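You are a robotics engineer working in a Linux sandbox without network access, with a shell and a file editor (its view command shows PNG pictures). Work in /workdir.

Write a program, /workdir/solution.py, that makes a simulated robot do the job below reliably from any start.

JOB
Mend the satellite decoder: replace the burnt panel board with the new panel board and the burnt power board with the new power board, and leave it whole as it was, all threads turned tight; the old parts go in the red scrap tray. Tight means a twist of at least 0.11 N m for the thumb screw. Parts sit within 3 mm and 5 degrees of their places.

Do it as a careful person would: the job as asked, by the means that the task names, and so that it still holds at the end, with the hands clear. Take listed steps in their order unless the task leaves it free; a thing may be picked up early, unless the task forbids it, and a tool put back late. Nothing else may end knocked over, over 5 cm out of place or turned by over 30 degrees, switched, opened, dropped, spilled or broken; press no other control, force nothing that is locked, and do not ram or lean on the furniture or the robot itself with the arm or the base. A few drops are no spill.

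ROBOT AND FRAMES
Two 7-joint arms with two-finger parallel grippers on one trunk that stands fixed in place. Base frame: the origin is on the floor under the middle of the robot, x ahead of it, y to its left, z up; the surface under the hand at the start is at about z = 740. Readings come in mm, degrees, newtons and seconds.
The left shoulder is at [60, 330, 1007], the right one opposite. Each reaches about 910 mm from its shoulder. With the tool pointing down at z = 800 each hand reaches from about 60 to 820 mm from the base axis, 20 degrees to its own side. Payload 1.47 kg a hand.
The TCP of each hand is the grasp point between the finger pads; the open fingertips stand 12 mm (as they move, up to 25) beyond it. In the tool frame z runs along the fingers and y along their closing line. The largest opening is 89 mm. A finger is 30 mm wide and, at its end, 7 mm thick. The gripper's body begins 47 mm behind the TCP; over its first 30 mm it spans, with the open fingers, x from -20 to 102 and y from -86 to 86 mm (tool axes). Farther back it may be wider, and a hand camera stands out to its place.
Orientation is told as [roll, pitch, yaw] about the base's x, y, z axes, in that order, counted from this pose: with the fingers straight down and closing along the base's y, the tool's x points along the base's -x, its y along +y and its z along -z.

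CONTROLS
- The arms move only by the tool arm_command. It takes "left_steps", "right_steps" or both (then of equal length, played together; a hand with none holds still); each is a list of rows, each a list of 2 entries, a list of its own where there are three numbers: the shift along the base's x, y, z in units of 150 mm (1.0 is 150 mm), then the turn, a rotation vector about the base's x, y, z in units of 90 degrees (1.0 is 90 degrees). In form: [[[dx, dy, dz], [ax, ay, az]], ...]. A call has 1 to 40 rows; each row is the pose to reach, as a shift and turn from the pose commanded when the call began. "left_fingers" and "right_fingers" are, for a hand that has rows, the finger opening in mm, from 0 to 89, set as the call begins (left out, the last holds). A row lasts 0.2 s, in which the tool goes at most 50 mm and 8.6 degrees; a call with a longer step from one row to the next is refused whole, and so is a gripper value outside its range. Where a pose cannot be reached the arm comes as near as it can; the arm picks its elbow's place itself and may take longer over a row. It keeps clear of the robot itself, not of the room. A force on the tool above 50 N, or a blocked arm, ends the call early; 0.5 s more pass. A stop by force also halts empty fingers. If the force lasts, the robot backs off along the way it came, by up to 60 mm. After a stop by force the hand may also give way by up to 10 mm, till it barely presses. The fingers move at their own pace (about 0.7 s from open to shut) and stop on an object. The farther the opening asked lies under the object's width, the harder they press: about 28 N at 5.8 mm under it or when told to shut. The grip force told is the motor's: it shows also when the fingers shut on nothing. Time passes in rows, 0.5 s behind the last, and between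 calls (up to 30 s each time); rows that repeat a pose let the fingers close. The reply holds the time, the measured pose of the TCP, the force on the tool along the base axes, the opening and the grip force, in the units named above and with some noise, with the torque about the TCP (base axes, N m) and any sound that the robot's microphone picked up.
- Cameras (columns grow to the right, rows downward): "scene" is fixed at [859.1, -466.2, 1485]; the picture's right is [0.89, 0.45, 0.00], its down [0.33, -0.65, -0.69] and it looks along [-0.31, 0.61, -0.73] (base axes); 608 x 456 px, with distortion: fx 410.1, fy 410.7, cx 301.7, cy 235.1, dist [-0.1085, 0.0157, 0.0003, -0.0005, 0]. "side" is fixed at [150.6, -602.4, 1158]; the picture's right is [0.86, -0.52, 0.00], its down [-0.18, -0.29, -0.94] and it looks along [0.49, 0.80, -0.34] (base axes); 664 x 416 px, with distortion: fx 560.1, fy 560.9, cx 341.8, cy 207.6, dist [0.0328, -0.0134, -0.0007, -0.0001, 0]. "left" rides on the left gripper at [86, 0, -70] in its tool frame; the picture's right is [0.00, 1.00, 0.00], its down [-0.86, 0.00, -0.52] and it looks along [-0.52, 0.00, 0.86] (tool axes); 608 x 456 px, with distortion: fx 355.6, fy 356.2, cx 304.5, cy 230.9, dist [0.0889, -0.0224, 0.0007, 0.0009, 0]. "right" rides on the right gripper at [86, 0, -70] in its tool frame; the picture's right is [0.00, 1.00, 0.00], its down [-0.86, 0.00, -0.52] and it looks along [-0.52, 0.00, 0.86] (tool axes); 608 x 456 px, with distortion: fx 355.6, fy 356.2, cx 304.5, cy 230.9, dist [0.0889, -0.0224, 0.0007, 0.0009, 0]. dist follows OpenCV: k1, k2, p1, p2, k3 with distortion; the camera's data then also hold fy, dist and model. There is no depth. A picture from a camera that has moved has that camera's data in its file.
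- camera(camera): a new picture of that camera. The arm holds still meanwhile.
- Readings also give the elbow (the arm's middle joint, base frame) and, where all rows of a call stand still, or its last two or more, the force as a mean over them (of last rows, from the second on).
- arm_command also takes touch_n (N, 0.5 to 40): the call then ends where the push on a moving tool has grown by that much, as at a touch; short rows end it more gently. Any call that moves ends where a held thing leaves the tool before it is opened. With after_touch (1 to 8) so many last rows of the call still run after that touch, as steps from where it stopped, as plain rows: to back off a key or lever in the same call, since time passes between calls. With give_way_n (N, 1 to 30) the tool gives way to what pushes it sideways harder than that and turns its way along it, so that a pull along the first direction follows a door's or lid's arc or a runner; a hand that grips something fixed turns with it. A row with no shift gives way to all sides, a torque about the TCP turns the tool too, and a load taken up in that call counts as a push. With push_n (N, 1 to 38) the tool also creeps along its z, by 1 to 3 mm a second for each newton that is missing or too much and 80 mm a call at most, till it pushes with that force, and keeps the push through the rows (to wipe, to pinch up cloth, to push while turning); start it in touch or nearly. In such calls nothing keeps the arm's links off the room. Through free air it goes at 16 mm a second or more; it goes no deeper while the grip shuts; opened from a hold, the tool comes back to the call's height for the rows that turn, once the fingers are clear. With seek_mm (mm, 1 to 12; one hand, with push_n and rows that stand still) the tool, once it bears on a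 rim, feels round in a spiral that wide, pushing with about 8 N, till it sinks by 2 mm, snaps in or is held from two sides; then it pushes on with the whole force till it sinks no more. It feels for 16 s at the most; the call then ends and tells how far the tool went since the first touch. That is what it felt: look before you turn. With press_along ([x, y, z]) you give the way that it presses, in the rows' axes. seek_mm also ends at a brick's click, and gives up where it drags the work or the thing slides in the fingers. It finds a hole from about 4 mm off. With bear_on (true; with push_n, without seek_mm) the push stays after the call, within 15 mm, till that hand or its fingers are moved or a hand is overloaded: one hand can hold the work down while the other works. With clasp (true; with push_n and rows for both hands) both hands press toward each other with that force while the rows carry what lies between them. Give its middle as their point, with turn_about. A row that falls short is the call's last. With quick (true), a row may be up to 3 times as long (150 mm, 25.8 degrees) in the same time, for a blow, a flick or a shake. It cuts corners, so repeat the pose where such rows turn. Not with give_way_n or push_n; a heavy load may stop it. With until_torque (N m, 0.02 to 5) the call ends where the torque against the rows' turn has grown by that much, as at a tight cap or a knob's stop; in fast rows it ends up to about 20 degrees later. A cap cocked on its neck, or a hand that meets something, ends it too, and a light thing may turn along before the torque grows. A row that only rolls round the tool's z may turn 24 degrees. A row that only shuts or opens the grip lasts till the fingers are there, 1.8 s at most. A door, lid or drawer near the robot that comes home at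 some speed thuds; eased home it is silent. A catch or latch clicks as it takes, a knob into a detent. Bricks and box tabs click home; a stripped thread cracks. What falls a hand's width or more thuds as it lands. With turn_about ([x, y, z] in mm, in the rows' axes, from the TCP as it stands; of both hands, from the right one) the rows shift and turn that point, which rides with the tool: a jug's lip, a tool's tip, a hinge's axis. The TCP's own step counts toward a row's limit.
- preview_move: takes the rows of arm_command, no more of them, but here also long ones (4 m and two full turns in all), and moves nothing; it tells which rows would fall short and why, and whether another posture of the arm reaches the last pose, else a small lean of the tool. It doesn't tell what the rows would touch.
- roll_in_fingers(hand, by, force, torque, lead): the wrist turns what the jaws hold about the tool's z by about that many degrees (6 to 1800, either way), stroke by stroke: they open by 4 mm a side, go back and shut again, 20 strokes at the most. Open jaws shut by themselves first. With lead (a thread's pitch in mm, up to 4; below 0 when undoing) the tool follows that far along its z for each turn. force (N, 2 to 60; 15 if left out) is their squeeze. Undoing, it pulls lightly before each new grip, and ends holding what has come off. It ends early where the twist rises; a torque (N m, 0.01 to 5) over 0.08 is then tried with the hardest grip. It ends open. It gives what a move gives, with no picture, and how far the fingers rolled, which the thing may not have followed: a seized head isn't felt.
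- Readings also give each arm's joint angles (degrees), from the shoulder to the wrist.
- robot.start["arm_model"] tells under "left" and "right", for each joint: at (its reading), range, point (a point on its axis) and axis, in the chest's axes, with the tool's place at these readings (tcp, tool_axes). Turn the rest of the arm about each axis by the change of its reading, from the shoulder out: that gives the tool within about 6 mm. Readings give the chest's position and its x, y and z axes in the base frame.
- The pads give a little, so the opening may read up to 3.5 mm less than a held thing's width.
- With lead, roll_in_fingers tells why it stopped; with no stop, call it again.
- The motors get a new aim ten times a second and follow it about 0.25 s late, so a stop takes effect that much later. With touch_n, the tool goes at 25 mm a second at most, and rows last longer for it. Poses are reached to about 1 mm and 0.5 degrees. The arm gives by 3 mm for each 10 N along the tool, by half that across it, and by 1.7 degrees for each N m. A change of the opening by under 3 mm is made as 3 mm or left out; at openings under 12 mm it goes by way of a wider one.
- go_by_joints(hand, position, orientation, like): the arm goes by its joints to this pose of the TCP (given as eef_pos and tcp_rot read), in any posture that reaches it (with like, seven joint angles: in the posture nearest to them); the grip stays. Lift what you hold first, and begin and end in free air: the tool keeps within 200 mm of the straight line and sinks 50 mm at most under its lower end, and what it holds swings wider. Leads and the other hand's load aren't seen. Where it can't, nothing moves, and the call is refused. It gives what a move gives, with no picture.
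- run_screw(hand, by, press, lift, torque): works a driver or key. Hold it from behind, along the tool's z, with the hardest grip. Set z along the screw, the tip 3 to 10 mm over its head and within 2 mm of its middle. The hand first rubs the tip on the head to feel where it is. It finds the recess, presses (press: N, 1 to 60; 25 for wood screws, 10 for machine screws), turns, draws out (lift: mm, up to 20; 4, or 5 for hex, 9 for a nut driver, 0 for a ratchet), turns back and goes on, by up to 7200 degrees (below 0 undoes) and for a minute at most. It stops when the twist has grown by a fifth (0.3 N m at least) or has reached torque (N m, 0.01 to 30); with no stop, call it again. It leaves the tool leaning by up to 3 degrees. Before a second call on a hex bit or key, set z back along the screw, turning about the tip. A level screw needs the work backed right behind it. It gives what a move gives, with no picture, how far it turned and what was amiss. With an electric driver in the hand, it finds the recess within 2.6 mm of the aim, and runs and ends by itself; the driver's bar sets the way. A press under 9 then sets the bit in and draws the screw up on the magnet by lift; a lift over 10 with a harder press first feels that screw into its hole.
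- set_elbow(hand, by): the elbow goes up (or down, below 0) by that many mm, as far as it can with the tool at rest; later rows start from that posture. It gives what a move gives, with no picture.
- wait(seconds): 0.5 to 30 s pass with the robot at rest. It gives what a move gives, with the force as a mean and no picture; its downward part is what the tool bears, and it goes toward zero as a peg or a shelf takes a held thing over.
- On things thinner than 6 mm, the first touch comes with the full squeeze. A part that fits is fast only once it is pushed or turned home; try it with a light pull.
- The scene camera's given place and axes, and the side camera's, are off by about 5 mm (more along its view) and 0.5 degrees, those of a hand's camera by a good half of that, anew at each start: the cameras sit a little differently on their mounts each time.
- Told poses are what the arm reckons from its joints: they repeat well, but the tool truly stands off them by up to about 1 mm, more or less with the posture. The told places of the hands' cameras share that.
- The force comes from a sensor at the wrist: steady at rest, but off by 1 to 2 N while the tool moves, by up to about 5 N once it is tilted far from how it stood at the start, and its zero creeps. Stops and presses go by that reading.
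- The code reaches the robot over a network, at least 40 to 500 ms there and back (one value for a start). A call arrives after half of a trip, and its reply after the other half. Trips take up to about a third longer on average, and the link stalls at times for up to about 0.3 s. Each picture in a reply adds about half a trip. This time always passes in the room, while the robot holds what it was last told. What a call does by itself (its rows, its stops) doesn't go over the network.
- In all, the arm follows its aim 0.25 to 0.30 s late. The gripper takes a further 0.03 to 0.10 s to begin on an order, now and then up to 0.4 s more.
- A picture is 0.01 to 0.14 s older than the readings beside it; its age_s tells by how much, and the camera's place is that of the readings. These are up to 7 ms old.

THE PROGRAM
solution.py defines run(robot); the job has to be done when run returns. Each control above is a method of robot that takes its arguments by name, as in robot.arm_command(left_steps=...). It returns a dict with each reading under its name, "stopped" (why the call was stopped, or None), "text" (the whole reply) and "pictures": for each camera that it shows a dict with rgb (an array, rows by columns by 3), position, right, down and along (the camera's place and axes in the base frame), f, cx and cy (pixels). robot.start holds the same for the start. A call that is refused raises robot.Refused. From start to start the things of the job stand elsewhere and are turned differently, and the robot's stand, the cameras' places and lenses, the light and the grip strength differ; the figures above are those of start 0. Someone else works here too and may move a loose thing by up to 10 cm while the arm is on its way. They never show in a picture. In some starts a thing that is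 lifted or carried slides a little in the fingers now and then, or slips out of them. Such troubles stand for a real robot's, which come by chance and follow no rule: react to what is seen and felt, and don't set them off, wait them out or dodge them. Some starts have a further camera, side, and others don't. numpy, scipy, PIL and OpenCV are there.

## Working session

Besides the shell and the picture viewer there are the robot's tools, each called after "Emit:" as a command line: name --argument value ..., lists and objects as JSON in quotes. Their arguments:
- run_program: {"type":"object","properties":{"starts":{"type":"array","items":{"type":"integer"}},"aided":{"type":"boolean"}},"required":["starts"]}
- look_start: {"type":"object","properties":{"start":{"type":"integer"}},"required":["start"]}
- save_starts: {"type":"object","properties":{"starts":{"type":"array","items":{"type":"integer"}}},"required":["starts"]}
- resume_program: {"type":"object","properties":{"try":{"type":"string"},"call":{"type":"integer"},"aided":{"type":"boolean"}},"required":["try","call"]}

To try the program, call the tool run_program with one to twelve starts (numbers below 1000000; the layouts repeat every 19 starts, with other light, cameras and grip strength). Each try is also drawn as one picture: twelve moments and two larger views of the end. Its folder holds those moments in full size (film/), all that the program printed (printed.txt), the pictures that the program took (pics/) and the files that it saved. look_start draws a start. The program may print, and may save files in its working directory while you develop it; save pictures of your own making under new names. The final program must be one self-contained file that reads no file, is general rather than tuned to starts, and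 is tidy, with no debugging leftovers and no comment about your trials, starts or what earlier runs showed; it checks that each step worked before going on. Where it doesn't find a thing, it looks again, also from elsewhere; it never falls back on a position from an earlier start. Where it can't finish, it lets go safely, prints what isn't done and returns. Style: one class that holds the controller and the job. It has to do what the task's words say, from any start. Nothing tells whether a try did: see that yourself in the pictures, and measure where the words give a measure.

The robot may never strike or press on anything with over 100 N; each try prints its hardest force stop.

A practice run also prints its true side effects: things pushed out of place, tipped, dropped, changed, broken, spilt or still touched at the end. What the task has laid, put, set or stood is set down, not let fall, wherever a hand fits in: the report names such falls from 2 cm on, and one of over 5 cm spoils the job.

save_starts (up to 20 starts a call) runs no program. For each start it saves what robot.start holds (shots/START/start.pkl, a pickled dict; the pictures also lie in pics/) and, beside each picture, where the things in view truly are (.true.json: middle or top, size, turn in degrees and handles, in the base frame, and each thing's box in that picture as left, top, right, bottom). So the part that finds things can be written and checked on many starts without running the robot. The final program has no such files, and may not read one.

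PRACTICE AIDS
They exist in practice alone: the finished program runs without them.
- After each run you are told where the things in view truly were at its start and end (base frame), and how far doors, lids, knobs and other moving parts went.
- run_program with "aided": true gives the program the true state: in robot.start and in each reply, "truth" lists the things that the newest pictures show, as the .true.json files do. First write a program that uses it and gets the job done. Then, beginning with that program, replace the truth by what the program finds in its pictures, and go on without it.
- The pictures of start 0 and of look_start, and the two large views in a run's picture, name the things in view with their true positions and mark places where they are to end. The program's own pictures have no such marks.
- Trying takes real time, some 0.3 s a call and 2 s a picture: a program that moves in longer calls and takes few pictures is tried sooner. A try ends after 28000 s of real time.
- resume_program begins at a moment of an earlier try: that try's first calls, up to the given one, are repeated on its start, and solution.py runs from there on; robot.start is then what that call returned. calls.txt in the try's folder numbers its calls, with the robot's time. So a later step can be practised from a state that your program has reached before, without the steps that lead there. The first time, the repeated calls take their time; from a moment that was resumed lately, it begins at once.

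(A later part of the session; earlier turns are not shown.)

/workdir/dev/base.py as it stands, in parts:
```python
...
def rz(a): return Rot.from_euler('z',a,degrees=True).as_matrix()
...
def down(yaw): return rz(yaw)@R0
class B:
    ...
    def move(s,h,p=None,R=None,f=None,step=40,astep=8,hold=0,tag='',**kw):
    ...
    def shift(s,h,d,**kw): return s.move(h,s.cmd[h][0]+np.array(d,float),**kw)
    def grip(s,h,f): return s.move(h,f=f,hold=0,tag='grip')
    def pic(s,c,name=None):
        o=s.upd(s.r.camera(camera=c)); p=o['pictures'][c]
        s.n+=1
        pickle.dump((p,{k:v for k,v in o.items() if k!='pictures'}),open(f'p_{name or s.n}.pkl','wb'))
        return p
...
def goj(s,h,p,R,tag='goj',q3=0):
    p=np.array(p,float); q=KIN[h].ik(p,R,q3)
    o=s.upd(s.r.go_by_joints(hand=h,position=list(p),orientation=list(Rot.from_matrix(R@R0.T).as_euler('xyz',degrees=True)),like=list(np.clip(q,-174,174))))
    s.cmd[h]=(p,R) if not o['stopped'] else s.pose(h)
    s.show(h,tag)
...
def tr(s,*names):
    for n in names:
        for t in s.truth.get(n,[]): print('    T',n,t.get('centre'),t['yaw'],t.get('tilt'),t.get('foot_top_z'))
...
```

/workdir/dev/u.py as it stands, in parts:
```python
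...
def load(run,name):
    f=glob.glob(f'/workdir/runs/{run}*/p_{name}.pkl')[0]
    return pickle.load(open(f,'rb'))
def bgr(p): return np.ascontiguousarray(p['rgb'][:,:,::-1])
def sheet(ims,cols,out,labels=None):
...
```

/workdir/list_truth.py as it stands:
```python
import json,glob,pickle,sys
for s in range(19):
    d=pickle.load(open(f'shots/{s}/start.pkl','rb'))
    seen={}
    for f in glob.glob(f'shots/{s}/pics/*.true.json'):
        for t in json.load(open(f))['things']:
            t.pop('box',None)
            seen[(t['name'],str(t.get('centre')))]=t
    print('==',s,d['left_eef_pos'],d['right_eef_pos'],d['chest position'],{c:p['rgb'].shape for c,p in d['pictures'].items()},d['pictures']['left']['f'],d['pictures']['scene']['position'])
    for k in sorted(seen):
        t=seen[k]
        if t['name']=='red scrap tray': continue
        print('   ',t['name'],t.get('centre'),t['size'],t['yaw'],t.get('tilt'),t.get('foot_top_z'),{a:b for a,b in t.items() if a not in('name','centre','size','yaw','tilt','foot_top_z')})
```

View /workdir/start0/pics/000_scene.png

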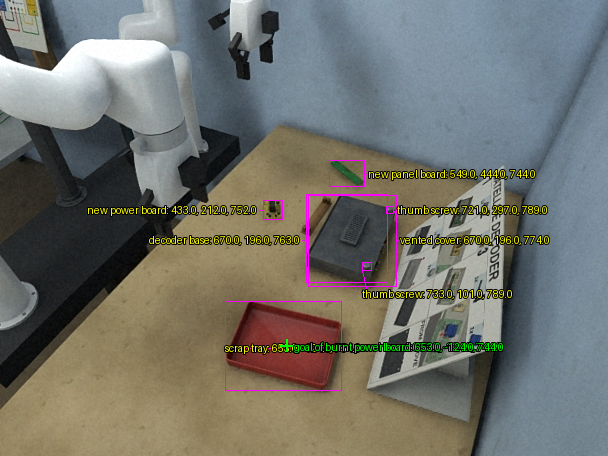

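```bash
cd /workdir; python3 list_truth.py; ls runs; tail -20 runs/008*/printed.txt; cat runs/008*/calls.txt | tail -12
```

```text
== 0 [363.4, 286.7, 1094.0] [450.2, -104.6, 1009.3] [0.2, 0.1, 1007.0] {'scene': (456, 608, 3), 'right': (456, 608, 3), 'left': (456, 608, 3), 'side': (416, 664, 3)} 355.6 [ 859.1 -466.2 1485. ]
    decoder base [670.0, 196.0, 763.0] [228.0, 155.0, 47.0] -86.0 0 [740.0, 787.0] {}
    new panel board [549.0, 444.0, 744.0] [125.0, 9.0, 28.0] 152.0 90 [740.0, 749.0] {}
    new power board [433.0, 212.0, 752.0] [70.0, 45.0, 24.0] 124.0 0 [740.0, 764.0] {}
    scrap tray [653.0, -124.0, 754.0] [200.0, 140.0, 28.0] -168.0 0 [740.0, 768.0] {}
    thumb screw [721.0, 297.0, 789.0] [16.0, 16.0, 23.0] -86.0 0 [778.0, 801.0] {}
    thumb screw [733.0, 101.0, 789.0] [16.0, 16.0, 23.0] -86.0 0 [778.0, 801.0] {}
    vented cover [670.0, 196.0, 774.0] [228.0, 144.0, 49.0] -86.0 0 [750.0, 799.0] {}
== 1 [360.0, 154.4, 1089.7] [375.4, -110.5, 1087.6] [0.0, -0.0, 1007.0] {'scene': (456, 608, 3), 'right': (456, 608, 3), 'left': (456, 608, 3), 'side': (416, 664, 3)} 355.6 [ 206.9 -613.1 1549.1]
    decoder base [468.0, 36.0, 763.0] [228.0, 155.0, 47.0] -84.0 0 [740.0, 787.0] {}
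    new panel board [628.0, 250.0, 744.0] [125.0, 9.0, 28.0] -86.0 90 [740.0, 749.0] {}
    new power board [624.0, 410.0, 752.0] [70.0, 45.0, 24.0] -3.0 0 [740.0, 764.0] {}
    thumb screw [514.0, 139.0, 789.0] [16.0, 16.0, 23.0] -84.0 0 [778.0, 801.0] {}
    thumb screw [535.0, -56.0, 789.0] [16.0, 16.0, 23.0] -84.0 0 [778.0, 801.0] {}
    vented cover [468.0, 36.0, 774.0] [228.0, 144.0, 49.0] -84.0 0 [750.0, 799.0] {}
== 2 [421.2, 191.8, 1009.7] [375.4, -111.4, 1083.9] [-0.2, -0.1, 1007.1] {'scene': (456, 608, 3), 'right': (456, 608, 3), 'left': (456, 608, 3), 'side': (416, 664, 3)} 355.6 [ 331.5 -557.7 1601.4]
    decoder base [513.0, 69.0, 763.0] [228.0, 155.0, 47.0] -108.0 0 [740.0, 787.0] {}
    new panel board [699.0, 138.0, 744.0] [125.0, 9.0, 28.0] -148.0 90 [740.0, 749.0] {}
    new power board [703.0, 297.0, 752.0] [70.0, 45.0, 24.0] -31.0 0 [740.0, 764.0] {}
    thumb screw [537.0, -42.0, 789.0] [16.0, 16.0, 23.0] -108.0 0 [778.0, 801.0] {}
    thumb screw [598.0, 144.0, 789.0] [16.0, 16.0, 23.0] -108.0 0 [778.0, 801.0] {}
    vented cover [513.0, 68.0, 774.0] [228.0, 144.0, 49.0] -108.0 0 [750.0, 799.0] {}
== 3 [452.7, 97.3, 1039.2] [471.4, -260.4, 997.1] [-0.0, 0.2, 1007.0] {'scene': (456, 608, 3), 'right': (456, 608, 3), 'left': (456, 608, 3), 'side': (416, 664, 3)} 355.6 [ 757.2 -773.3 1487.3]
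    decoder base [556.0, -96.0, 763.0] [228.0, 155.0, 47.0] -20.0 0 [740.0, 787.0] {}
    decoder leaflet [842.0, 68.0, 873.0] [420.0, 193.0, 265.0] -89.0 0 [740.0, 1005.0] {}
    new panel board [554.0, 94.0, 744.0] [125.0, 9.0, 28.0] -135.0 90 [740.0, 749.0] {}
    new power board [669.0, 104.0, 752.0] [70.0, 45.0, 24.0] -152.0 0 [740.0, 764.0] {}
    scrap tray [700.0, -360.0, 754.0] [200.0, 140.0, 28.0] -90.0 0 [740.0, 768.0] {}
    thumb screw [484.0, -9.0, 789.0] [16.0, 16.0, 23.0] -20.0 0 [778.0, 801.0] {}
    thumb screw [668.0, -75.0, 789.0] [16.0, 16.0, 23.0] -20.0 0 [778.0, 801.0] {}
    vented cover [557.0, -96.0, 774.0] [228.0, 144.0, 49.0] -20.0 0 [750.0, 799.0] {}
== 4 [410.7, 212.8, 1022.1] [423.6, -186.3, 1025.6] [-0.0, 0.0, 1007.2] {'scene': (456, 608, 3), 'right': (456, 608, 3), 'left': (456, 608, 3), 'side': (416, 664, 3)} 355.6 [ 826.3  480.2 1660.2]
    decoder base [546.0, 47.0, 763.0] [228.0, 155.0, 47.0] -111.0 0 [740.0, 787.0] {}
    new panel board [647.0, 348.0, 744.0] [125.0, 9.0, 28.0] 20.0 90 [740.0, 749.0] {}
    new power board [423.0, 366.0, 752.0] [70.0, 45.0, 24.0] -24.0 0 [740.0, 764.0] {}
    scrap tray [700.0, -210.0, 754.0] [200.0, 140.0, 28.0] -90.0 0 [740.0, 768.0] {}
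    thumb screw [565.0, -65.0, 789.0] [16.0, 16.0, 23.0] -111.0 0 [778.0, 801.0] {}
    thumb screw [635.0, 118.0, 789.0] [16.0, 16.0, 23.0] -111.0 0 [778.0, 801.0] {}
    vented cover [547.0, 46.0, 774.0] [228.0, 144.0, 49.0] -111.0 0 [750.0, 799.0] {}
== 5 [418.0, 199.6, 1083.9] [383.5, -78.8, 1061.4] [0.2, 0.1, 1007.2] {'scene': (456, 608, 3), 'right': (456, 608, 3), 'left': (456, 608, 3), 'side': (416, 664, 3)} 355.6 [ 272.6 -536.1 1583.5]
    decoder base [567.0, 70.0, 763.0] [228.0, 155.0, 47.0] -141.0 0 [740.0, 787.0] {}
    new panel board [636.0, 350.0, 744.0] [125.0, 9.0, 28.0] 27.0 90 [740.0, 749.0] {}
    new power board [337.0, 192.0, 752.0] [70.0, 45.0, 24.0] -149.0 0 [740.0, 764.0] {}
    thumb screw [528.0, -36.0, 789.0] [16.0, 16.0, 23.0] -141.0 0 [778.0, 801.0] {}
    thumb screw [680.0, 88.0, 789.0] [16.0, 16.0, 23.0] -141.0 0 [778.0, 801.0] {}
    vented cover [568.0, 70.0, 774.0] [228.0, 144.0, 49.0] -141.0 0 [750.0, 799.0] {}
== 6 [364.3, 143.7, 1082.0] [431.5, -168.1, 1009.7] [-0.1, 0.0, 1007.2] {'scene': (456, 608, 3), 'right': (456, 608, 3), 'left': (456, 608, 3), 'side': (416, 664, 3)} 355.6 [ 284.  -569.5 1515.4]
    decoder base [638.0, -5.0, 763.0] [228.0, 155.0, 47.0] -77.0 0 [740.0, 787.0] {}
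    new panel board [613.0, 257.0, 744.0] [125.0, 9.0, 28.0] 57.0 90 [740.0, 749.0] {}
    new power board [419.0, 126.0, 752.0] [70.0, 45.0, 24.0] 32.0 0 [740.0, 764.0] {}
    scrap tray [650.0, -260.0, 754.0] [200.0, 140.0, 28.0] -90.0 0 [740.0, 768.0] {}
    thumb screw [671.0, 104.0, 789.0] [16.0, 16.0, 23.0] -77.0 0 [778.0, 801.0] {}
    thumb screw [716.0, -87.0, 789.0] [16.0, 16.0, 23.0] -77.0 0 [778.0, 801.0] {}
    vented cover [638.0, -5.0, 774.0] [228.0, 144.0, 49.0] -77.0 0 [750.0, 799.0] {}
== 7 [405.1, 223.0, 1094.6] [380.0, -95.4, 1073.8] [-0.0, 0.1, 1006.9] {'scene': (456, 608, 3), 'right': (456, 608, 3), 'left': (456, 608, 3), 'side': (416, 664, 3)} 355.6 [ 179.2 -788.2 1388.1]
    decoder base [576.0, 83.0, 763.0] [228.0, 155.0, 47.0] -94.0 0 [740.0, 787.0] {}
    new panel board [313.0, 256.0, 744.0] [125.0, 9.0, 28.0] -28.0 90 [740.0, 749.0] {}
    new power board [662.0, 350.0, 752.0] [70.0, 45.0, 24.0] -29.0 0 [740.0, 764.0] {}
    thumb screw [627.0, -19.0, 789.0] [16.0, 16.0, 23.0] -94.0 0 [778.0, 801.0] {}
    thumb screw [640.0, 177.0, 789.0] [16.0, 16.0, 23.0] -94.0 0 [778.0, 801.0] {}
    vented cover [577.0, 83.0, 774.0] [228.0, 144.0, 49.0] -94.0 0 [750.0, 799.0] {}
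== 8 [396.1, 238.9, 1062.0] [492.1, -101.4, 1035.6] [0.1, -0.1, 1007.1] {'scene': (456, 608, 3), 'right': (456, 608, 3), 'left': (456, 608, 3), 'side': (416, 664, 3)} 355.6 [ 284.9  575.9 1648. ]
    decoder base [621.0, 140.0, 763.0] [228.0, 155.0, 47.0] -124.0 0 [740.0, 787.0] {}
    new panel board [679.0, 433.0, 744.0] [125.0, 9.0, 28.0] 68.0 90 [740.0, 749.0] {}
    new power board [423.0, 183.0, 752.0] [70.0, 45.0, 24.0] 113.0 0 [740.0, 764.0] {}
    scrap tray [650.0, -210.0, 754.0] [200.0, 140.0, 28.0] -90.0 0 [740.0, 768.0] {}
    thumb screw [615.0, 27.0, 789.0] [16.0, 16.0, 23.0] -124.0 0 [778.0, 801.0] {}
    thumb screw [724.0, 190.0, 789.0] [16.0, 16.0, 23.0] -124.0 0 [778.0, 801.0] {}
    vented cover [622.0, 140.0, 774.0] [228.0, 144.0, 49.0] -124.0 0 [750.0, 799.0] {}
== 9 [434.2, 160.6, 1046.8] [433.7, -159.8, 1006.8] [0.1, 0.1, 1006.9] {'scene': (456, 608, 3), 'right': (456, 608, 3), 'left': (456, 608, 3), 'side': (416, 664, 3)} 355.6 [ 877.5 -827.6 1847.3]
    decoder base [515.0, -5.0, 763.0] [228.0, 155.0, 47.0] -76.0 0 [740.0, 787.0] {}
    new panel board [444.0, 244.0, 745.0] [125.0, 9.0, 28.0] -25.0 90 [740.0, 750.0] {}
    new power board [507.0, 449.0, 752.0] [70.0, 45.0, 24.0] 38.0 0 [740.0, 764.0] {}
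    scrap tray [650.0, -310.0, 754.0] [200.0, 140.0, 28.0] -90.0 0 [740.0, 768.0] {}
    thumb screw [547.0, 103.0, 789.0] [16.0, 16.0, 23.0] -76.0 0 [778.0, 801.0] {}
    thumb screw [594.0, -87.0, 789.0] [16.0, 16.0, 23.0] -76.0 0 [778.0, 801.0] {}
    vented cover [515.0, -5.0, 774.0] [228.0, 144.0, 49.0] -76.0 0 [750.0, 799.0] {}
== 10 [427.1, 177.4, 1075.3] [373.2, -118.6, 1087.8] [0.0, -0.1, 1007.2] {'scene': (456, 608, 3), 'right': (456, 608, 3), 'left': (456, 608, 3), 'side': (416, 664, 3)} 355.6 [ 136.5 -644.3 1485.9]
    decoder base [604.0, 33.0, 763.0] [228.0, 155.0, 47.0] -49.0 0 [740.0, 787.0] {}
    new panel board [419.0, 274.0, 744.0] [125.0, 9.0, 28.0] 156.0 90 [740.0, 749.0] {}
    new power board [450.0, 481.0, 752.0] [70.0, 45.0, 24.0] 42.0 0 [740.0, 764.0] {}
    thumb screw [583.0, 144.0, 789.0] [16.0, 16.0, 23.0] -49.0 0 [778.0, 801.0] {}
    thumb screw [711.0, -4.0, 789.0] [16.0, 16.0, 23.0] -49.0 0 [778.0, 801.0] {}
    vented cover [604.0, 33.0, 774.0] [228.0, 144.0, 49.0] -49.0 0 [750.0, 799.0] {}
== 11 [399.3, 234.7, 1034.8] [446.4, -121.4, 1011.0] [-0.1, -0.0, 1007.0] {'scene': (456, 608, 3), 'right': (456, 608, 3), 'left': (456, 608, 3), 'side': (416, 664, 3)} 355.6 [ -10.6 -869.4 1572.5]
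    decoder base [567.0, 87.0, 763.0] [228.0, 155.0, 47.0] -63.0 0 [740.0, 787.0] {}
    new panel board [627.0, 281.0, 744.0] [125.0, 9.0, 28.0] 9.0 90 [740.0, 749.0] {}
    new power board [471.0, 303.0, 752.0] [70.0, 45.0, 24.0] 156.0 0 [740.0, 764.0] {}
    scrap tray [700.0, -210.0, 754.0] [200.0, 140.0, 28.0] -90.0 0 [740.0, 768.0] {}
    thumb screw [574.0, 200.0, 789.0] [16.0, 16.0, 23.0] -63.0 0 [778.0, 801.0] {}
    thumb screw [662.0, 26.0, 789.0] [16.0, 16.0, 23.0] -63.0 0 [778.0, 801.0] {}
    vented cover [567.0, 87.0, 774.0] [228.0, 144.0, 49.0] -63.0 0 [750.0, 799.0] {}
== 12 [387.9, 252.4, 1094.4] [382.6, -83.5, 1088.1] [0.1, 0.1, 1007.1] {'scene': (456, 608, 3), 'right': (456, 608, 3), 'left': (456, 608, 3), 'side': (416, 664, 3)} 355.6 [ 384.3 -386.2 1692.8]
    decoder base [656.0, 67.0, 763.0] [228.0, 155.0, 47.0] -81.0 0 [740.0, 787.0] {}
    new panel board [630.0, 520.0, 744.0] [125.0, 9.0, 28.0] 80.0 90 [740.0, 749.0] {}
    new power board [724.0, 311.0, 752.0] [70.0, 45.0, 24.0] -109.0 0 [740.0, 764.0] {}
    thumb screw [698.0, 173.0, 789.0] [16.0, 16.0, 23.0] -81.0 0 [778.0, 801.0] {}
    thumb screw [728.0, -21.0, 789.0] [16.0, 16.0, 23.0] -81.0 0 [778.0, 801.0] {}
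    vented cover [657.0, 67.0, 774.0] [228.0, 144.0, 49.0] -81.0 0 [750.0, 799.0] {}
== 13 [413.1, 208.4, 1073.1] [492.5, -116.8, 996.3] [0.0, -0.1, 1007.0] {'scene': (456, 608, 3), 'right': (456, 608, 3), 'left': (456, 608, 3), 'side': (416, 664, 3)} 355.6 [ 783.2  371.3 1805.2]
    decoder base [563.0, 55.0, 763.0] [228.0, 155.0, 47.0] -135.0 0 [740.0, 787.0] {}
    new panel board [591.0, 509.0, 744.0] [125.0, 9.0, 28.0] -121.0 90 [740.0, 749.0] {}
    new power board [641.0, 292.0, 752.0] [70.0, 45.0, 24.0] -7.0 0 [740.0, 764.0] {}
    scrap tray [650.0, -210.0, 754.0] [200.0, 140.0, 28.0] -90.0 0 [740.0, 768.0] {}
    thumb screw [535.0, -56.0, 789.0] [16.0, 16.0, 23.0] -135.0 0 [778.0, 801.0] {}
    thumb screw [673.0, 84.0, 789.0] [16.0, 16.0, 23.0] -135.0 0 [778.0, 801.0] {}
    vented cover [563.0, 54.0, 774.0] [228.0, 144.0, 49.0] -135.0 0 [750.0, 799.0] {}
== 14 [410.7, 214.1, 1021.9] [443.0, -134.6, 1002.5] [0.0, 0.0, 1007.0] {'scene': (456, 608, 3), 'right': (456, 608, 3), 'left': (456, 608, 3), 'side': (416, 664, 3)} 355.6 [ 483.6 -771.8 1440.7]
    decoder base [575.0, 34.0, 763.0] [228.0, 155.0, 47.0] -76.0 0 [740.0, 787.0] {}
    new panel board [366.0, 250.0, 744.0] [125.0, 9.0, 28.0] 64.0 90 [740.0, 749.0] {}
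    new power board [506.0, 463.0, 752.0] [70.0, 45.0, 24.0] 149.0 0 [740.0, 764.0] {}
    scrap tray [650.0, -260.0, 754.0] [200.0, 140.0, 28.0] -90.0 0 [740.0, 768.0] {}
    thumb screw [607.0, 143.0, 789.0] [16.0, 16.0, 23.0] -76.0 0 [778.0, 801.0] {}
    thumb screw [655.0, -47.0, 789.0] [16.0, 16.0, 23.0] -76.0 0 [778.0, 801.0] {}
    vented cover [576.0, 34.0, 774.0] [228.0, 144.0, 49.0] -76.0 0 [750.0, 799.0] {}
== 15 [361.1, 152.9, 1087.6] [439.7, -144.0, 1060.2] [-0.0, 0.2, 1007.2] {'scene': (456, 608, 3), 'right': (456, 608, 3), 'left': (456, 608, 3), 'side': (416, 664, 3)} 355.6 [ 813.2  430.7 1634.7]
    decoder base [588.0, 8.0, 763.0] [228.0, 155.0, 47.0] -85.0 0 [740.0, 787.0] {}
    new panel board [493.0, 323.0, 748.0] [125.0, 9.0, 28.0] -170.0 90 [744.0, 753.0] {}
    new power board [644.0, 185.0, 752.0] [70.0, 45.0, 24.0] 11.0 0 [740.0, 764.0] {}
    scrap tray [650.0, -260.0, 754.0] [200.0, 140.0, 28.0] -90.0 0 [740.0, 768.0] {}
    thumb screw [638.0, 111.0, 789.0] [16.0, 16.0, 23.0] -85.0 0 [778.0, 801.0] {}
    thumb screw [654.0, -85.0, 789.0] [16.0, 16.0, 23.0] -85.0 0 [778.0, 801.0] {}
    vented cover [589.0, 9.0, 774.0] [228.0, 144.0, 49.0] -85.0 0 [750.0, 799.0] {}
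== 16 [423.6, 187.6, 1032.3] [432.6, -165.0, 1007.5] [0.1, 0.0, 1006.8] {'scene': (456, 608, 3), 'right': (456, 608, 3), 'left': (456, 608, 3), 'side': (416, 664, 3)} 355.6 [ 333.   482.8 1642. ]
    decoder base [627.0, 30.0, 763.0] [228.0, 155.0, 47.0] -75.0 0 [740.0, 787.0] {}
    new panel board [604.0, 240.0, 744.0] [125.0, 9.0, 28.0] 137.0 90 [740.0, 749.0] {}
    new power board [650.0, 356.0, 752.0] [70.0, 45.0, 24.0] 173.0 0 [740.0, 764.0] {}
    scrap tray [650.0, -260.0, 754.0] [200.0, 140.0, 28.0] -90.0 0 [740.0, 768.0] {}
    thumb screw [657.0, 139.0, 789.0] [16.0, 16.0, 23.0] -75.0 0 [778.0, 801.0] {}
    thumb screw [709.0, -50.0, 789.0] [16.0, 16.0, 23.0] -75.0 0 [778.0, 801.0] {}
    vented cover [628.0, 30.0, 774.0] [228.0, 144.0, 49.0] -75.0 0 [750.0, 799.0] {}
== 17 [431.3, 165.9, 1023.7] [393.4, -243.7, 1053.5] [-0.1, 0.1, 1007.1] {'scene': (456, 608, 3), 'right': (456, 608, 3), 'left': (456, 608, 3), 'side': (416, 664, 3)} 355.6 [ 208.4 -180.8 1808.5]
    decoder base [629.0, -36.0, 763.0] [228.0, 155.0, 47.0] -53.0 0 [740.0, 787.0] {}
    new panel board [450.0, 311.0, 744.0] [125.0, 9.0, 28.0] -37.0 90 [740.0, 749.0] {}
    new power board [715.0, 181.0, 752.0] [70.0, 45.0, 24.0] -44.0 0 [740.0, 764.0] {}
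    thumb screw [617.0, 77.0, 789.0] [16.0, 16.0, 23.0] -53.0 0 [778.0, 801.0] {}
    thumb screw [734.0, -81.0, 789.0] [16.0, 16.0, 23.0] -53.0 0 [778.0, 801.0] {}
    vented cover [630.0, -36.0, 774.0] [228.0, 144.0, 49.0] -53.0 0 [750.0, 799.0] {}
== 18 [449.6, 110.0, 1020.1] [424.6, -185.3, 1041.7] [0.1, -0.0, 1007.2] {'scene': (456, 608, 3), 'right': (456, 608, 3), 'left': (456, 608, 3), 'side': (416, 664, 3)} 355.6 [ 971.5  326.3 1690.9]
    decoder base [581.0, -36.0, 763.0] [228.0, 155.0, 47.0] -39.0 0 [740.0, 787.0] {}
    new panel board [500.0, 295.0, 744.0] [125.0, 9.0, 28.0] 134.0 90 [740.0, 749.0] {}
    new power board [688.0, 138.0, 752.0] [70.0, 45.0, 24.0] -179.0 0 [740.0, 764.0] {}
    thumb screw [541.0, 70.0, 789.0] [16.0, 16.0, 23.0] -39.0 0 [778.0, 801.0] {}
    thumb screw [693.0, -53.0, 789.0] [16.0, 16.0, 23.0] -39.0 0 [778.0, 801.0] {}
    vented cover [581.0, -36.0, 774.0] [228.0, 144.0, 49.0] -39.0 0 [750.0, 799.0] {}
002_start0
003_start1
004_start1
005_start1
006_start1
007_start1
008_start1
 t 353.5 rt 108.8 left [444.8, 114.8, 1004.5] [44.9, 0.0, 179.9] F [1.3, -1.3, 0.1] T [0.17, 0.16, -0.18] w 41.9 0.2  []
goj t 356.2 rt 113.4 left [624.4, 410.4, 849.8] [0.0, -0.2, 87.1] F [-0.2, -0.2, 0.4] T [0.01, -0.02, -0.01] w 41.9 0.1  []
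Traceback (most recent call last):
  File "solution.py", line 121, in run
    b.goj(h,D(0,-47,110),down(Y))
    ~~~~~^^^^^^^^^^^^^^^^^^^^^^^^
  File "solution.py", line 89, in goj
    o=s.upd(s.r.go_by_joints(hand=h,position=list(p),orientation=list(Rot.from_matrix(R@R0.T).as_euler('xyz',degrees=True)),like=list(np.clip(q,-174,174))))
            ~~~~~~~~~~~~~~~~^^^^^^^^^^^^^^^^^^^^^^^^^^^^^^^^^^^^^^^^^^^^^^^^^^^^^^^^^^^^^^^^^^^^^^^^^^^^^^^^^^^^^^^^^^^^^^^^^^^^^^^^^^^^^^^^^^^^^^^^^^^^^^^
Refused: it found no way there; nothing moved
193 346.9 s arm_command
194 347.1 s camera
195 348.4 s arm_command
196 348.6 s camera
197 348.9 s camera
198 349.2 s camera
199 350.6 s arm_command
200 351.6 s arm_command
201 351.8 s camera
202 352.1 s camera
203 353.5 s arm_command
204 356.2 s go_by_joints
```

```bash
cd /workdir; cat dev/e6.py; echo ----; cat dev/e5.py; echo ---; cat dev/e3.py; cat > dev/e8.py <<'EOF'
def run(robot):
    b=B(robot); h='right'; Y=-83.66
    O=np.array([468,35.5,740])+rz(-84)@np.array([-.95,56.93,0])-rz(Y)@np.array([0,58,0])
    D=lambda x,y,z: O+rz(Y)@np.array([x,y,z])
    print(b.last['right_joint angles'])
    b.move(h,D(0,-47,170),down(Y)); print(b.last['right_joint angles'])
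    try: b.goj(h,D(0,-47,150),down(Y))
    except Exception as e: print(e)
    print(b.last['right_joint angles'])
    b.move(h,D(0,-47,110),hold=1); b.pic(h,'pa0')
    for dx,dy in ((0,0),(1.2,0),(-2,0),(0,2.5),(0,-2.5)):
        b.move(h,D(dx,-47+dy,79),hold=1); 
        if (dx,dy)==(0,0): b.pic(h,'pa1'); b.tr('new panel board','decoder base')
        b.move(h,D(dx,-47+dy,54),step=2,touch_n=3,tag=f'PANEL {dx} {dy}'); b.move(h,D(dx,-47+dy,79))
    b.move(h,D(0,-47,79),hold=1); b.move(h,D(0,-47,54),step=2,touch_n=3,tag='PANEL'); b.grip(h,12); b.shift(h,[0,0,80]); b.pic(h,'a'); b.tr('new panel board','decoder base')
    b.goj(h,[330,-170,900],down(6))
    g='left'
    b.move(g,[624,410,780.5],f=45); b.grip(g,0); b.shift(g,[0,0,120]); b.pic(g,'w0'); b.tr('new power board')
    try: b.goj(g,D(-55,17,150),down(Y+90))
    except Exception as e: print(e); b.move(g,D(-55,17,150),down(Y+90))
    b.move(g,D(-55,17,100),hold=1); b.pic(g,'w00'); b.tr('new power board','decoder base')
    for dx,dy in ((0,0),(1.5,0),(-1.5,0),(0,1.5),(0,-1.5),(0,0)):
        b.move(g,D(-55+dx,17+dy,67),hold=1); b.move(g,D(-55+dx,17+dy,50),step=2,touch_n=3,tag=f'POWER {dx} {dy}')
        if (dx,dy)==(0,0): b.pic(g,'w1'); b.tr('new power board','decoder base')
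        b.move(g,D(-55+dx,17+dy,67))
    b.pic(g,'w2');b.move(g,D(-55,17,50),step=2,touch_n=5,tag='POWER'); b.grip(g,36); b.shift(g,[0,0,100]); b.pic(g,'w3'); b.tr('new power board','decoder base')
    b.goj(g,[400,350,950],down(60))
    b.goj(h,[330,-170,850],down(6)); b.pic(h,'pl0'); b.goj(h,[330,-170,850],down(-84)); b.pic(h,'pl1')
EOF
cat dev/base.py dev/e8.py > solution.py
```

```text
def frame(x,z): 
    x=np.array(x,float);z=np.array(z,float); return np.c_[x,np.cross(z,x),z]
def run(robot):
    b=B(robot); h='right'; Y=-84
    D=lambda x,y,z: np.array([468,35.3,740])+rz(Y)@np.array([x,y,z])
    b.shift(h,[0,0,40]); b.goj(h,[620,-260,860],down(-90)); b.move(h,[620,-260,796]); b.shift(h,[0,0,-10],step=2,touch_n=2); b.grip(h,55); b.shift(h,[0,0,90]); b.pic(h,'tray'); b.tr('burnt panel board')
    b.goj(h,D(-57,16,110),down(Y)); b.move(h,D(-57,16,53),f=40); b.grip(h,0); b.pic(h,'bw0'); b.grip(h,40); b.shift(h,[0,0,30])
    b.move(h,R=down(Y+90),astep=20); b.shift(h,[0,0,-30]); b.grip(h,0); b.pic(h,'bw1')
    for k in range(3): b.shift(h,[0,0,1.5],hold=2,tag='pull')
    b.shift(h,[0,0,15],step=4,hold=2);b.pic(h,'bw2'); b.tr('burnt power board','decoder base')
    b.shift(h,[0,0,50]); b.goj(h,[680,-260,850],down(0)); b.move(h,[680,-260,789]); b.shift(h,[0,0,-10],step=2,touch_n=2); b.grip(h,50); b.shift(h,[0,0,110],f=89); b.pic(h,'tray2');b.tr('burnt power board')
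    b.lookj(h,D(0,0,20),270,Y+90,31,'all')
    b.lookj(h,D(45,-35,25),170,Y+90,10,'hd_a')
    b.lookj(h,D(-55,-15,25),170,Y+90,10,'pin_a')
    b.lookj(h,D(-55,-15,25),160,Y,31,'pin_b')
    b.lookj(h,D(45,-35,25),160,Y,31,'hd_b')
    b.lookj(h,D(0,0,20),300,Y,31,'all2')
    b.lookj(h,D(0,0,20),280,Y-90,31,'all3')
    b.lookj(h,D(0,0,20),300,Y-180,31,'all4')
    b.goj(h,[400,-300,950],down(-90))
    g='left'; s=1
    Rb=rz(-86)@rx(90); C=np.array([628,250,748.])
    Rg=frame([s,0,0],[0,-1,0]); pg=np.array([s*45,19,0])
    b.goj(g,C+Rb@pg+[0,0,70],Rb@Rg); b.move(g,C+Rb@pg+[0,0,15],f=42); b.pic(g,'g0'); b.move(g,C+Rb@pg); b.grip(g,24); b.shift(g,[0,0,80]); b.pic(g,'g1'); b.tr('new panel board')
    Rb=rx(45); C=np.array([400,0,930.])
    b.goj(g,C+Rb@pg,Rb@Rg); b.pic(g,'g2'); b.tr('new panel board')
    Rr=Rb@frame([-s,0,0],[0,0,-1]); pr=np.array([0,0,33])
    b.goj(h,C+Rb@(pr+[0,0,70]),Rr); b.move(h,C+Rb@(pr+[0,0,20]),f=20); b.pic(h,'r0'); b.pic(g,'g3')
    b.move(h,C+Rb@pr,step=5); b.pic(h,'r1'); b.grip(h,0); print(b.last['left_wrist_force']); b.pic(h,'r2'); b.pic(g,'g4'); b.pic('side','s')
    b.grip(g,42); b.move(g,C+Rb@(pg+[0,30,0])); b.pic(g,'g5'); b.pic(h,'r3'); b.tr('new panel board')
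----
def run(robot):
    b=B(robot); h='right'; Y=-84
    D=lambda x,y,z: np.array([468,35.3,740])+rz(Y)@np.array([x,y,z])
    b.goj(h,D(40,-24,110),down(Y+90))
    b.move(h,D(40,-24,75),f=36); b.move(h,D(40,-24,58)); b.pic(h,'pl0'); b.grip(h,0)
    for k in range(4):
        b.shift(h,[0,0,1.5],hold=2,tag='pull')
    b.pic(h,'pl1'); b.tr('link plug','decoder base')
    if b.truth['decoder base'][0]['foot_top_z'][1]>787.5:
        b.shift(h,[0,0,-6],step=2)
        Rl=rz(Y+90)@rx(-35)@R0
        b.goj('left',D(-57,16,110)-Rl[:,2]*24,Rl)
        b.move('left',D(-57,16,48)-Rl[:,2]*24,f=0)
        b.shift('left',[0,0,-20],step=2,touch_n=10,tag='hold')
        b.shift('left',[0,0,-5],step=2,hold=2,tag='hold')
        b.pic('side','holding')
        for k in range(9):
            b.shift(h,[0,0,1.0],hold=2,tag='pull'); print(b.last['left_wrist_force'])
        b.shift(h,[0,0,10],step=2); b.pic(h,'pl2'); b.tr('link plug','decoder base')
        b.shift('left',[0,0,80]); b.shift('left',[0,150,30])
    b.shift(h,[0,0,15],step=3); b.pic(h,'pl3')
    b.shift(h,[0,0,110],step=30); b.pic(h,'pl4'); b.tr('link plug','decoder base')
    P=b.cmd[h][0]-[0,0,25]
    b.grip('left',89)
    b.lookj('left',P,190,Y,90,'pl_side')
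    b.goj('left',[400,350,950],down(60))
    b.move(h,[330,-170,800]); b.move(h,[330,-170,782]); b.shift(h,[0,0,-12],step=1,touch_n=1,tag='set')
    b.pic(h,'pl5');b.grip(h,40); b.pic(h,'pl6'); b.tr('link plug')
    b.shift(h,[0,0,90]); b.pic(h,'pl7'); b.tr('link plug')
    b.goj(h,[330,-170,830],down(Y)); b.pic(h,'pl8')
    b.shift(h,[0,0,60])
    b.goj(h,D(0,-48,110),down(Y)); b.move(h,D(0,-48,75),f=12); b.pic(h,'bp0')
    b.move(h,D(0,-48,50),step=1.5,touch_n=2,tag='touch display'); b.shift(h,[0,0,1]); b.grip(h,0); b.pic(h,'bp1')
    for k in range(3):
        b.shift(h,[0,0,1.5],hold=2,tag='pull')
    b.pic(h,'bp2'); b.tr('burnt panel board','decoder base')
    b.shift(h,[0,0,30],step=4,hold=2);b.pic(h,'bp3'); b.tr('burnt panel board','decoder base')
---
def undo(b,h,S,y0,quick):
    b.goj(h,S+[0,0,880],down(y0))
    b.move(h,S+[0,0,815],f=30)
    for k in range(9):
        kw={}
        if quick:
            for st in (64,40,25.7):
                try:
                    b.twist(h,320,0.62,0,3,astep=st,quick=True); kw=dict(astep=st,quick=True); break
                except b.r.Refused as e: print('refused',st,e)
        else: b.twist(h,320,0.62,0,4)
        if k>=5:
            o=b.shift(h,[0,0,2],hold=2,tag='pull')
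            free=o[h+'_wrist_force'][2]>-0.7
            if free: break
            b.shift(h,[0,0,-2])
        b.twist(h,-320,0,28,3,**kw)
    b.pic(h); b.tr('thumb screw','decoder base')
def run(robot):
    b=B(robot); h='right'
    b.goj('left',[400,400,1000],down(60))
    undo(b,h,np.array([535,-56,0.]),-310,False)
    b.shift(h,[0,0,-4],touch_n=1,step=1,tag='settle')
    b.grip(h,30); b.pic(h,'loose'); b.tr('thumb screw','decoder base')
    b.shift(h,[0,0,70]); b.goj(h,[400,-350,950],down(-60))
    h='left'
    undo(b,h,np.array([514,139,0.]),-5,True)
    b.shift(h,[0,0,50]); b.pic(h,'held')
    b.goj(h,[400,300,830],down(200))
    b.move(h,[400,300,782]); b.shift(h,[0,0,-10],touch_n=1,step=1,tag='stand')
    b.pic(h,'stand0')
    b.grip(h,30); b.pic(h,'stand1'); b.tr('thumb screw')
    b.shift(h,[0,0,80]); b.pic(h,'stand2'); b.tr('thumb screw')
    b.goj('left',[400,420,950],down(200))
    h='right'
    b.pic('side'); c=b.truth['vented cover'][0]; C=np.array(c['centre'])*[1,1,0]
    b.goj(h,C+[0,0,880],down(c['yaw']))
    b.move(h,C+[0,0,813],f=60); b.grip(h,0); b.pic(h,'cov0')
    b.shift(h,[0,0,6],step=2,hold=3,tag='lift')
    b.shift(h,[0,0,60],step=10,hold=3,tag='lift'); b.pic(h,'cov1'); b.pic('side','s1'); b.tr(*b.truth)
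    b.move(h,[350,-400,880],step=30)
    b.move(h,[350,-400,808]); b.shift(h,[0,0,-10],touch_n=3,step=2,tag='set')
    b.grip(h,60); b.shift(h,[0,0,120],f=89); b.pic(h,'cov2');b.tr('vented cover','thumb screw')
    b.goj(h,C+[0,-50,900],down(c['yaw'])); b.pic(h,'in1')
    print(b.last['truth'])
```

Emit:
resume_program --try "008_start1" --call 204 --aided true

```text
start 1: the program ran to its end; ended at 447 s after 63 calls; force stops 0; side effects: none; picture: runs/009_start1/film.png
truly, at the start (base frame, mm): decoder base middle [468.0, 36.0, 763.0], turned -84.0 degrees; new power board middle [624.0, 410.0, 752.0], turned -3.0 degrees; new panel board middle [628.0, 250.0, 744.0], turned -86.0 degrees; vented cover middle [468.0, 36.0, 774.0], turned -84.0 degrees; thumb screw middle [514.0, 139.0, 789.0], turned -84.0 degrees; thumb screw middle [535.0, -56.0, 789.0], turned -84.0 degrees; red scrap tray top [650.0, -260.0, 744.0], turned -90.0 degrees
truly, at the end (base frame, mm): decoder base middle [468.0, 36.0, 763.0], turned -83.0 degrees; new power board middle [478.0, 92.0, 766.0], turned -84.0 degrees; new panel board middle [417.0, 31.0, 765.0], turned -83.0 degrees; vented cover middle [352.0, -400.0, 764.0], turned -84.0 degrees; link plug middle [316.0, -172.0, 745.0], turned -84.0 degrees; thumb screw middle [402.0, 387.0, 748.0], turned -80.0 degrees; thumb screw middle [418.0, -492.0, 779.0], turned -17.0 degrees; burnt panel board middle [598.0, -260.0, 748.0], turned -91.0 degrees; burnt power board middle [680.0, -260.0, 756.0], turned -90.0 degrees; red scrap tray top [650.0, -260.0, 744.0], turned -90.0 degrees; scrap tray middle [650.0, -260.0, 754.0], turned -90.0 degrees
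6] F [0.0, -0.3, 0.2] T [0.03, 0.01, 0.0] w 24.0 27.9  []
 t 421.9 rt 116.0 left [479.1, 94.4, 807.1] [-0.1, -0.2, 6.5] F [0.4, -0.3, 0.1] T [0.03, 0.06, 0.0] w 24.0 28.1  []
POWER 0 1.5 t 424.5 rt 120.1 left [478.6, 93.5, 793.7] [-0.1, -0.2, 6.6] F [-0.4, -0.3, 0.6] T [0.09, 0.02, 0.0] w 24.0 28.2 stopped in row 9 (left hand): the force on the tool changed by as much as was asked; the c []
 t 425.4 rt 121.9 left [479.5, 93.3, 807.1] [-0.2, -0.2, 6.5] F [-0.2, -0.3, -0.4] T [0.02, -0.02, -0.01] w 24.0 28.0  []
 t 426.6 rt 123.6 left [476.6, 92.2, 806.8] [-0.2, -0.2, 6.5] F [-0.1, -0.4, 0.0] T [0.04, -0.02, -0.01] w 24.0 28.1  []
POWER 0 -1.5 t 429.2 rt 127.0 left [476.8, 92.9, 793.8] [-0.2, -0.2, 6.5] F [0.5, -0.5, 0.6] T [0.03, -0.01, 0.01] w 24.0 27.8 stopped in row 9 (left hand): the force on the tool changed by as much as was asked; the c []
 t 430.1 rt 128.8 left [475.6, 92.5, 807.3] [0.0, 0.0, 6.5] F [-0.2, 0.0, -0.4] T [0.02, 0.01, 0.0] w 24.0 27.8  []
 t 431.2 rt 130.6 left [477.2, 92.6, 806.7] [0.0, 0.1, 6.5] F [-0.2, -0.4, -0.1] T [0.06, -0.04, 0.0] w 24.0 27.9  []
POWER 0 0 t 433.8 rt 134.1 left [477.7, 92.4, 794.0] [0.0, 0.1, 6.5] F [0.0, 0.0, 0.8] T [-0.01, 0.01, 0.0] w 24.0 28.6 stopped in row 9 (left hand): the force on the tool changed by as much as was asked; the c []
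    T new power board [478.0, 92.0, 766.0] -84.0 0 [754.0, 778.0]
    T decoder base [468.0, 36.0, 763.0] -83.0 0 [740.0, 787.0]
 t 435.0 rt 136.5 left [477.4, 92.4, 807.2] [0.0, 0.1, 6.5] F [0.2, 0.1, 0.2] T [-0.04, 0.03, -0.01] w 24.0 27.6  []
POWER t 437.8 rt 142.0 left [477.6, 92.3, 793.9] [0.0, 0.1, 6.5] F [0.1, -0.1, 0.5] T [0.01, 0.0, 0.02] w 24.0 27.8 stopped in row 9 (left hand): the force on the tool changed by as much as was asked; the c []
grip t 438.9 rt 143.7 left [477.6, 92.3, 793.9] [0.0, 0.1, 6.5] F [0.2, -0.2, 0.3] T [0.01, 0.03, 0.01] w 35.8 0.0  []
 t 440.3 rt 145.1 left [477.4, 92.7, 893.1] [0.0, 0.0, 6.5] F [-0.3, -0.5, -0.5] T [0.07, -0.03, 0.0] w 35.8 0.2  []
    T new power board [478.0, 92.0, 766.0] -84.0 0 [754.0, 778.0]
    T decoder base [468.0, 36.0, 763.0] -83.0 0 [740.0, 787.0]
goj t 442.1 rt 148.1 left [399.7, 350.4, 950.0] [-0.2, 0.0, 59.8] F [0.1, -0.4, 0.4] T [0.05, 0.02, -0.01] w 35.8 0.0  []
goj t 443.3 rt 149.4 right [329.6, -170.4, 849.6] [-0.2, 0.0, 5.8] F [0.1, 0.2, -0.1] T [-0.02, 0.03, -0.01] w 12.2 0.0  []
goj t 446.2 rt 153.5 right [329.8, -169.9, 849.9] [-0.1, -0.1, -84.1] F [0.3, 0.1, -0.4] T [-0.01, 0.05, -0.01] w 12.2 0.1  []
```

```bash
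cd /workdir; cut -c1-190 runs/009*/printed.txt | head -60
```

```text
[20.5, -11.5, 7.9, 141.5, 64.2, 45.7, 162.8]
 t 358.0 rt 9.9 right [404.0, -12.9, 945.0] [37.6, 5.2, -14.8] F [-0.1, -1.2, -1.8] T [0.29, -0.03, 0.0] w 2.6 24.2  ['right hand out of reach, approached as far as the arm can: row 3 (row 3
[-48.0, -43.8, 69.4, 139.0, 85.0, 71.3, 175.4]
goj t 364.8 rt 23.1 right [420.1, 30.8, 889.9] [-0.2, -0.1, -84.0] F [0.0, 0.1, -0.2] T [-0.02, 0.01, 0.0] w 2.6 25.0  []
[40.4, 12.5, 4.9, 114.6, -1.2, 53.1, -50.1]
 t 366.0 rt 24.9 right [419.8, 31.4, 850.1] [0.0, 0.0, -83.7] F [0.3, 0.3, -0.2] T [-0.03, 0.04, -0.01] w 2.6 24.3  []
 t 367.4 rt 28.1 right [420.2, 30.6, 819.0] [-0.1, 0.0, -83.7] F [0.3, 0.2, 0.0] T [-0.02, 0.05, 0.0] w 2.6 24.1  []
    T new panel board [417.0, 31.0, 786.0] -84.0 1 [771.0, 800.0]
    T decoder base [468.0, 36.0, 763.0] -84.0 0 [740.0, 787.0]
PANEL 0 0 t 371.1 rt 34.2 right [421.0, 30.9, 798.8] [-0.1, 0.1, -83.7] F [0.0, 0.0, 0.7] T [0.01, 0.02, 0.01] w 2.6 24.5 stopped in row 13 (right hand): the force on the tool changed by as 
 t 372.2 rt 36.2 right [419.3, 30.7, 818.8] [-0.1, 0.0, -83.7] F [0.4, 0.4, 0.0] T [-0.05, 0.06, 0.0] w 2.6 24.9  []
 t 373.3 rt 37.5 right [419.9, 29.4, 818.6] [-0.1, 0.0, -83.7] F [0.2, 0.4, -0.2] T [-0.06, 0.04, -0.01] w 2.6 24.7  []
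PANEL 1.2 0 t 374.9 rt 40.1 right [419.8, 29.7, 815.1] [-0.1, -0.1, -83.7] F [0.3, 0.2, 0.6] T [-0.09, 0.05, -0.01] w 2.6 24.5 stopped in row 4 (right hand): the force on the tool changed by
 t 375.9 rt 41.7 right [419.7, 29.5, 819.3] [0.0, 0.0, -83.7] F [0.2, 0.1, -0.4] T [-0.02, 0.04, -0.01] w 2.6 24.2  []
 t 377.0 rt 43.4 right [419.2, 32.8, 818.9] [-0.1, 0.0, -83.7] F [0.4, 0.0, -0.3] T [0.0, 0.06, -0.01] w 2.6 24.4  []
PANEL -2 0 t 378.5 rt 45.8 right [419.6, 33.0, 815.5] [-0.1, 0.1, -83.7] F [0.4, 0.5, 0.5] T [-0.02, 0.06, -0.01] w 2.6 24.4 stopped in row 4 (right hand): the force on the tool changed by a
 t 379.4 rt 47.5 right [419.7, 33.1, 818.8] [0.0, 0.0, -83.7] F [0.4, 0.2, -0.2] T [-0.02, 0.07, -0.01] w 2.6 24.6  []
 t 380.6 rt 49.4 right [422.5, 30.7, 818.7] [-0.1, 0.0, -83.7] F [0.2, 0.0, -0.4] T [0.0, 0.04, -0.01] w 2.6 23.6  []
PANEL 0 2.5 t 383.8 rt 55.9 right [421.7, 30.6, 798.9] [-0.1, 0.0, -83.7] F [-0.5, 0.0, 0.0] T [0.01, 0.09, 0.03] w 2.6 24.6 stopped in row 13 (right hand): the force on the tool changed by 
 t 384.7 rt 57.5 right [423.2, 31.1, 818.6] [-0.1, 0.0, -83.7] F [0.2, 0.2, -0.4] T [-0.04, 0.05, -0.01] w 2.6 24.7  []
 t 385.8 rt 59.1 right [418.3, 30.5, 818.8] [-0.1, 0.0, -83.7] F [0.5, -0.1, -0.4] T [0.02, 0.08, 0.0] w 2.6 24.6  []
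PANEL 0 -2.5 t 387.2 rt 61.3 right [417.9, 30.6, 815.7] [-0.1, 0.0, -83.7] F [0.3, 0.2, 0.3] T [-0.01, 0.06, 0.01] w 2.6 24.7 stopped in row 3 (right hand): the force on the tool changed by 
 t 388.2 rt 62.9 right [418.3, 30.7, 818.9] [0.0, 0.0, -83.7] F [0.4, 0.0, -0.2] T [0.0, 0.08, 0.0] w 2.6 24.8  []
 t 389.3 rt 65.0 right [420.8, 30.4, 818.5] [-0.1, 0.0, -83.7] F [0.3, 0.2, -0.4] T [-0.03, 0.06, 0.0] w 2.6 24.8  []
PANEL t 392.5 rt 70.4 right [421.3, 31.4, 798.8] [0.0, 0.0, -83.7] F [0.4, 0.3, 0.3] T [0.0, 0.06, 0.0] w 2.6 24.4 stopped in row 12 (right hand): the force on the tool changed by as much as
grip t 393.6 rt 72.3 right [420.9, 30.5, 799.0] [-0.1, 0.1, -83.7] F [0.3, 0.3, -0.1] T [-0.04, 0.05, 0.0] w 12.2 0.0  []
 t 394.8 rt 73.6 right [419.9, 30.8, 878.5] [-0.1, 0.1, -83.7] F [0.2, 0.3, -0.7] T [-0.05, 0.04, 0.0] w 12.2 0.1  []
    T new panel board [417.0, 31.0, 765.0] -84.0 2 [751.0, 779.0]
    T decoder base [468.0, 36.0, 763.0] -84.0 0 [740.0, 787.0]
goj t 398.0 rt 77.8 right [329.6, -169.8, 900.6] [-0.2, -0.1, 5.8] F [0.4, 0.3, -0.2] T [-0.04, 0.07, -0.01] w 12.2 0.0  []
 t 399.3 rt 79.0 left [623.5, 408.8, 779.9] [0.1, -0.2, 87.2] F [0.0, -0.5, 0.3] T [0.06, 0.01, 0.0] w 45.1 0.2  []
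grip t 400.7 rt 80.3 left [623.4, 409.7, 779.7] [0.1, -0.2, 87.2] F [0.0, -0.3, 0.3] T [0.04, 0.03, 0.0] w 24.0 28.0  []
 t 402.8 rt 82.8 left [623.0, 409.7, 899.2] [0.1, -0.2, 87.2] F [0.2, -0.8, -0.1] T [0.11, 0.02, 0.0] w 24.0 27.7  []
    T new power board [623.0, 410.0, 871.0] -3.0 0 [859.0, 884.0]
goj t 404.8 rt 87.1 left [477.1, 93.0, 888.9] [-0.1, 0.0, 6.5] F [0.0, -0.6, 0.1] T [0.08, 0.0, 0.0] w 24.0 27.9  []
 t 406.9 rt 90.6 left [478.2, 92.1, 840.0] [0.0, 0.0, 6.5] F [-0.1, -0.4, -0.1] T [0.04, -0.02, 0.0] w 24.0 27.6  []
    T new power board [478.0, 92.0, 812.0] -84.0 0 [800.0, 824.0]
    T decoder base [468.0, 36.0, 763.0] -84.0 0 [740.0, 787.0]
 t 408.4 rt 93.5 left [477.1, 92.2, 807.0] [0.0, 0.0, 6.5] F [-0.3, -0.6, -0.1] T [0.07, -0.03, 0.01] w 24.0 27.6  []
POWER 0 0 t 411.0 rt 98.0 left [478.1, 92.5, 794.0] [0.0, -0.1, 6.5] F [-0.1, -0.5, 0.5] T [0.07, -0.04, 0.0] w 24.0 27.5 stopped in row 9 (left hand): the force on the tool changed by as mu
    T new power board [478.0, 92.0, 766.0] -84.0 0 [754.0, 778.0]
    T decoder base [468.0, 36.0, 763.0] -84.0 0 [740.0, 787.0]
 t 412.3 rt 101.4 left [477.2, 92.9, 806.2] [0.0, 0.0, 6.5] F [-0.6, -0.2, -0.2] T [0.02, -0.08, 0.0] w 24.0 27.9  []
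 t 413.4 rt 103.1 left [477.7, 91.1, 806.5] [0.0, 0.0, 6.5] F [-0.5, -0.6, -0.2] T [0.07, -0.06, 0.0] w 24.0 27.7  []
POWER 1.5 0 t 415.2 rt 106.1 left [478.3, 90.9, 800.2] [-0.1, 0.0, 6.5] F [0.0, -0.6, 0.5] T [0.07, -0.02, 0.0] w 24.0 27.7 stopped in row 6 (left hand): the force on the tool changed by as 
 t 416.1 rt 107.7 left [477.0, 91.6, 807.2] [0.0, 0.0, 6.5] F [-0.1, -0.2, -0.3] T [0.02, 0.0, 0.0] w 24.0 27.6  []
 t 417.3 rt 109.3 left [477.1, 94.0, 807.1] [0.0, 0.0, 6.5] F [0.3, -0.7, 0.0] T [0.09, 0.04, -0.01] w 24.0 28.1  []
POWER -1.5 0 t 419.8 rt 113.1 left [477.2, 93.2, 793.7] [-0.2, -0.2, 6.5] F [0.6, -1.1, -0.1] T [0.05, -0.02, 0.01] w 24.0 27.5 stopped in row 9 (left hand): the force on the tool changed by
 t 420.7 rt 114.3 left [477.0, 95.4, 807.2] [-0.1, -0.2, 6.6] F [0.0, -0.3, 0.2] T [0.03, 0.01, 0.0] w 24.0 27.9  []
 t 421.9 rt 116.0 left [479.1, 94.4, 807.1] [-0.1, -0.2, 6.5] F [0.4, -0.3, 0.1] T [0.03, 0.06, 0.0] w 24.0 28.1  []
POWER 0 1.5 t 424.5 rt 120.1 left [478.6, 93.5, 793.7] [-0.1, -0.2, 6.6] F [-0.4, -0.3, 0.6] T [0.09, 0.02, 0.0] w 24.0 28.2 stopped in row 9 (left hand): the force on the tool changed by as
 t 425.4 rt 121.9 left [479.5, 93.3, 807.1] [-0.2, -0.2, 6.5] F [-0.2, -0.3, -0.4] T [0.02, -0.02, -0.01] w 24.0 28.0  []
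 t 426.6 rt 123.6 left [476.6, 92.2, 806.8] [-0.2, -0.2, 6.5] F [-0.1, -0.4, 0.0] T [0.04, -0.02, -0.01] w 24.0 28.1  []
POWER 0 -1.5 t 429.2 rt 127.0 left [476.8, 92.9, 793.8] [-0.2, -0.2, 6.5] F [0.5, -0.5, 0.6] T [0.03, -0.01, 0.01] w 24.0 27.8 stopped in row 9 (left hand): the force on the tool changed by 
 t 430.1 rt 128.8 left [475.6, 92.5, 807.3] [0.0, 0.0, 6.5] F [-0.2, 0.0, -0.4] T [0.02, 0.01, 0.0] w 24.0 27.8  []
 t 431.2 rt 130.6 left [477.2, 92.6, 806.7] [0.0, 0.1, 6.5] F [-0.2, -0.4, -0.1] T [0.06, -0.04, 0.0] w 24.0 27.9  []
POWER 0 0 t 433.8 rt 134.1 left [477.7, 92.4, 794.0] [0.0, 0.1, 6.5] F [0.0, 0.0, 0.8] T [-0.01, 0.01, 0.0] w 24.0 28.6 stopped in row 9 (left hand): the force on the tool changed by as much
    T new power board [478.0, 92.0, 766.0] -84.0 0 [754.0, 778.0]
    T decoder base [468.0, 36.0, 763.0] -83.0 0 [740.0, 787.0]
 t 435.0 rt 136.5 left [477.4, 92.4, 807.2] [0.0, 0.1, 6.5] F [0.2, 0.1, 0.2] T [-0.04, 0.03, -0.01] w 24.0 27.6  []
```

```bash
cd /workdir/dev; python3 -c "
from u import *
n=['pa0','pa1','a','w0','w00','w1','w3','pl0','pl1']
sheet([bgr(load('009',k)[0]) for k in n],3,'a',n)"
```

```text
(no output)
```

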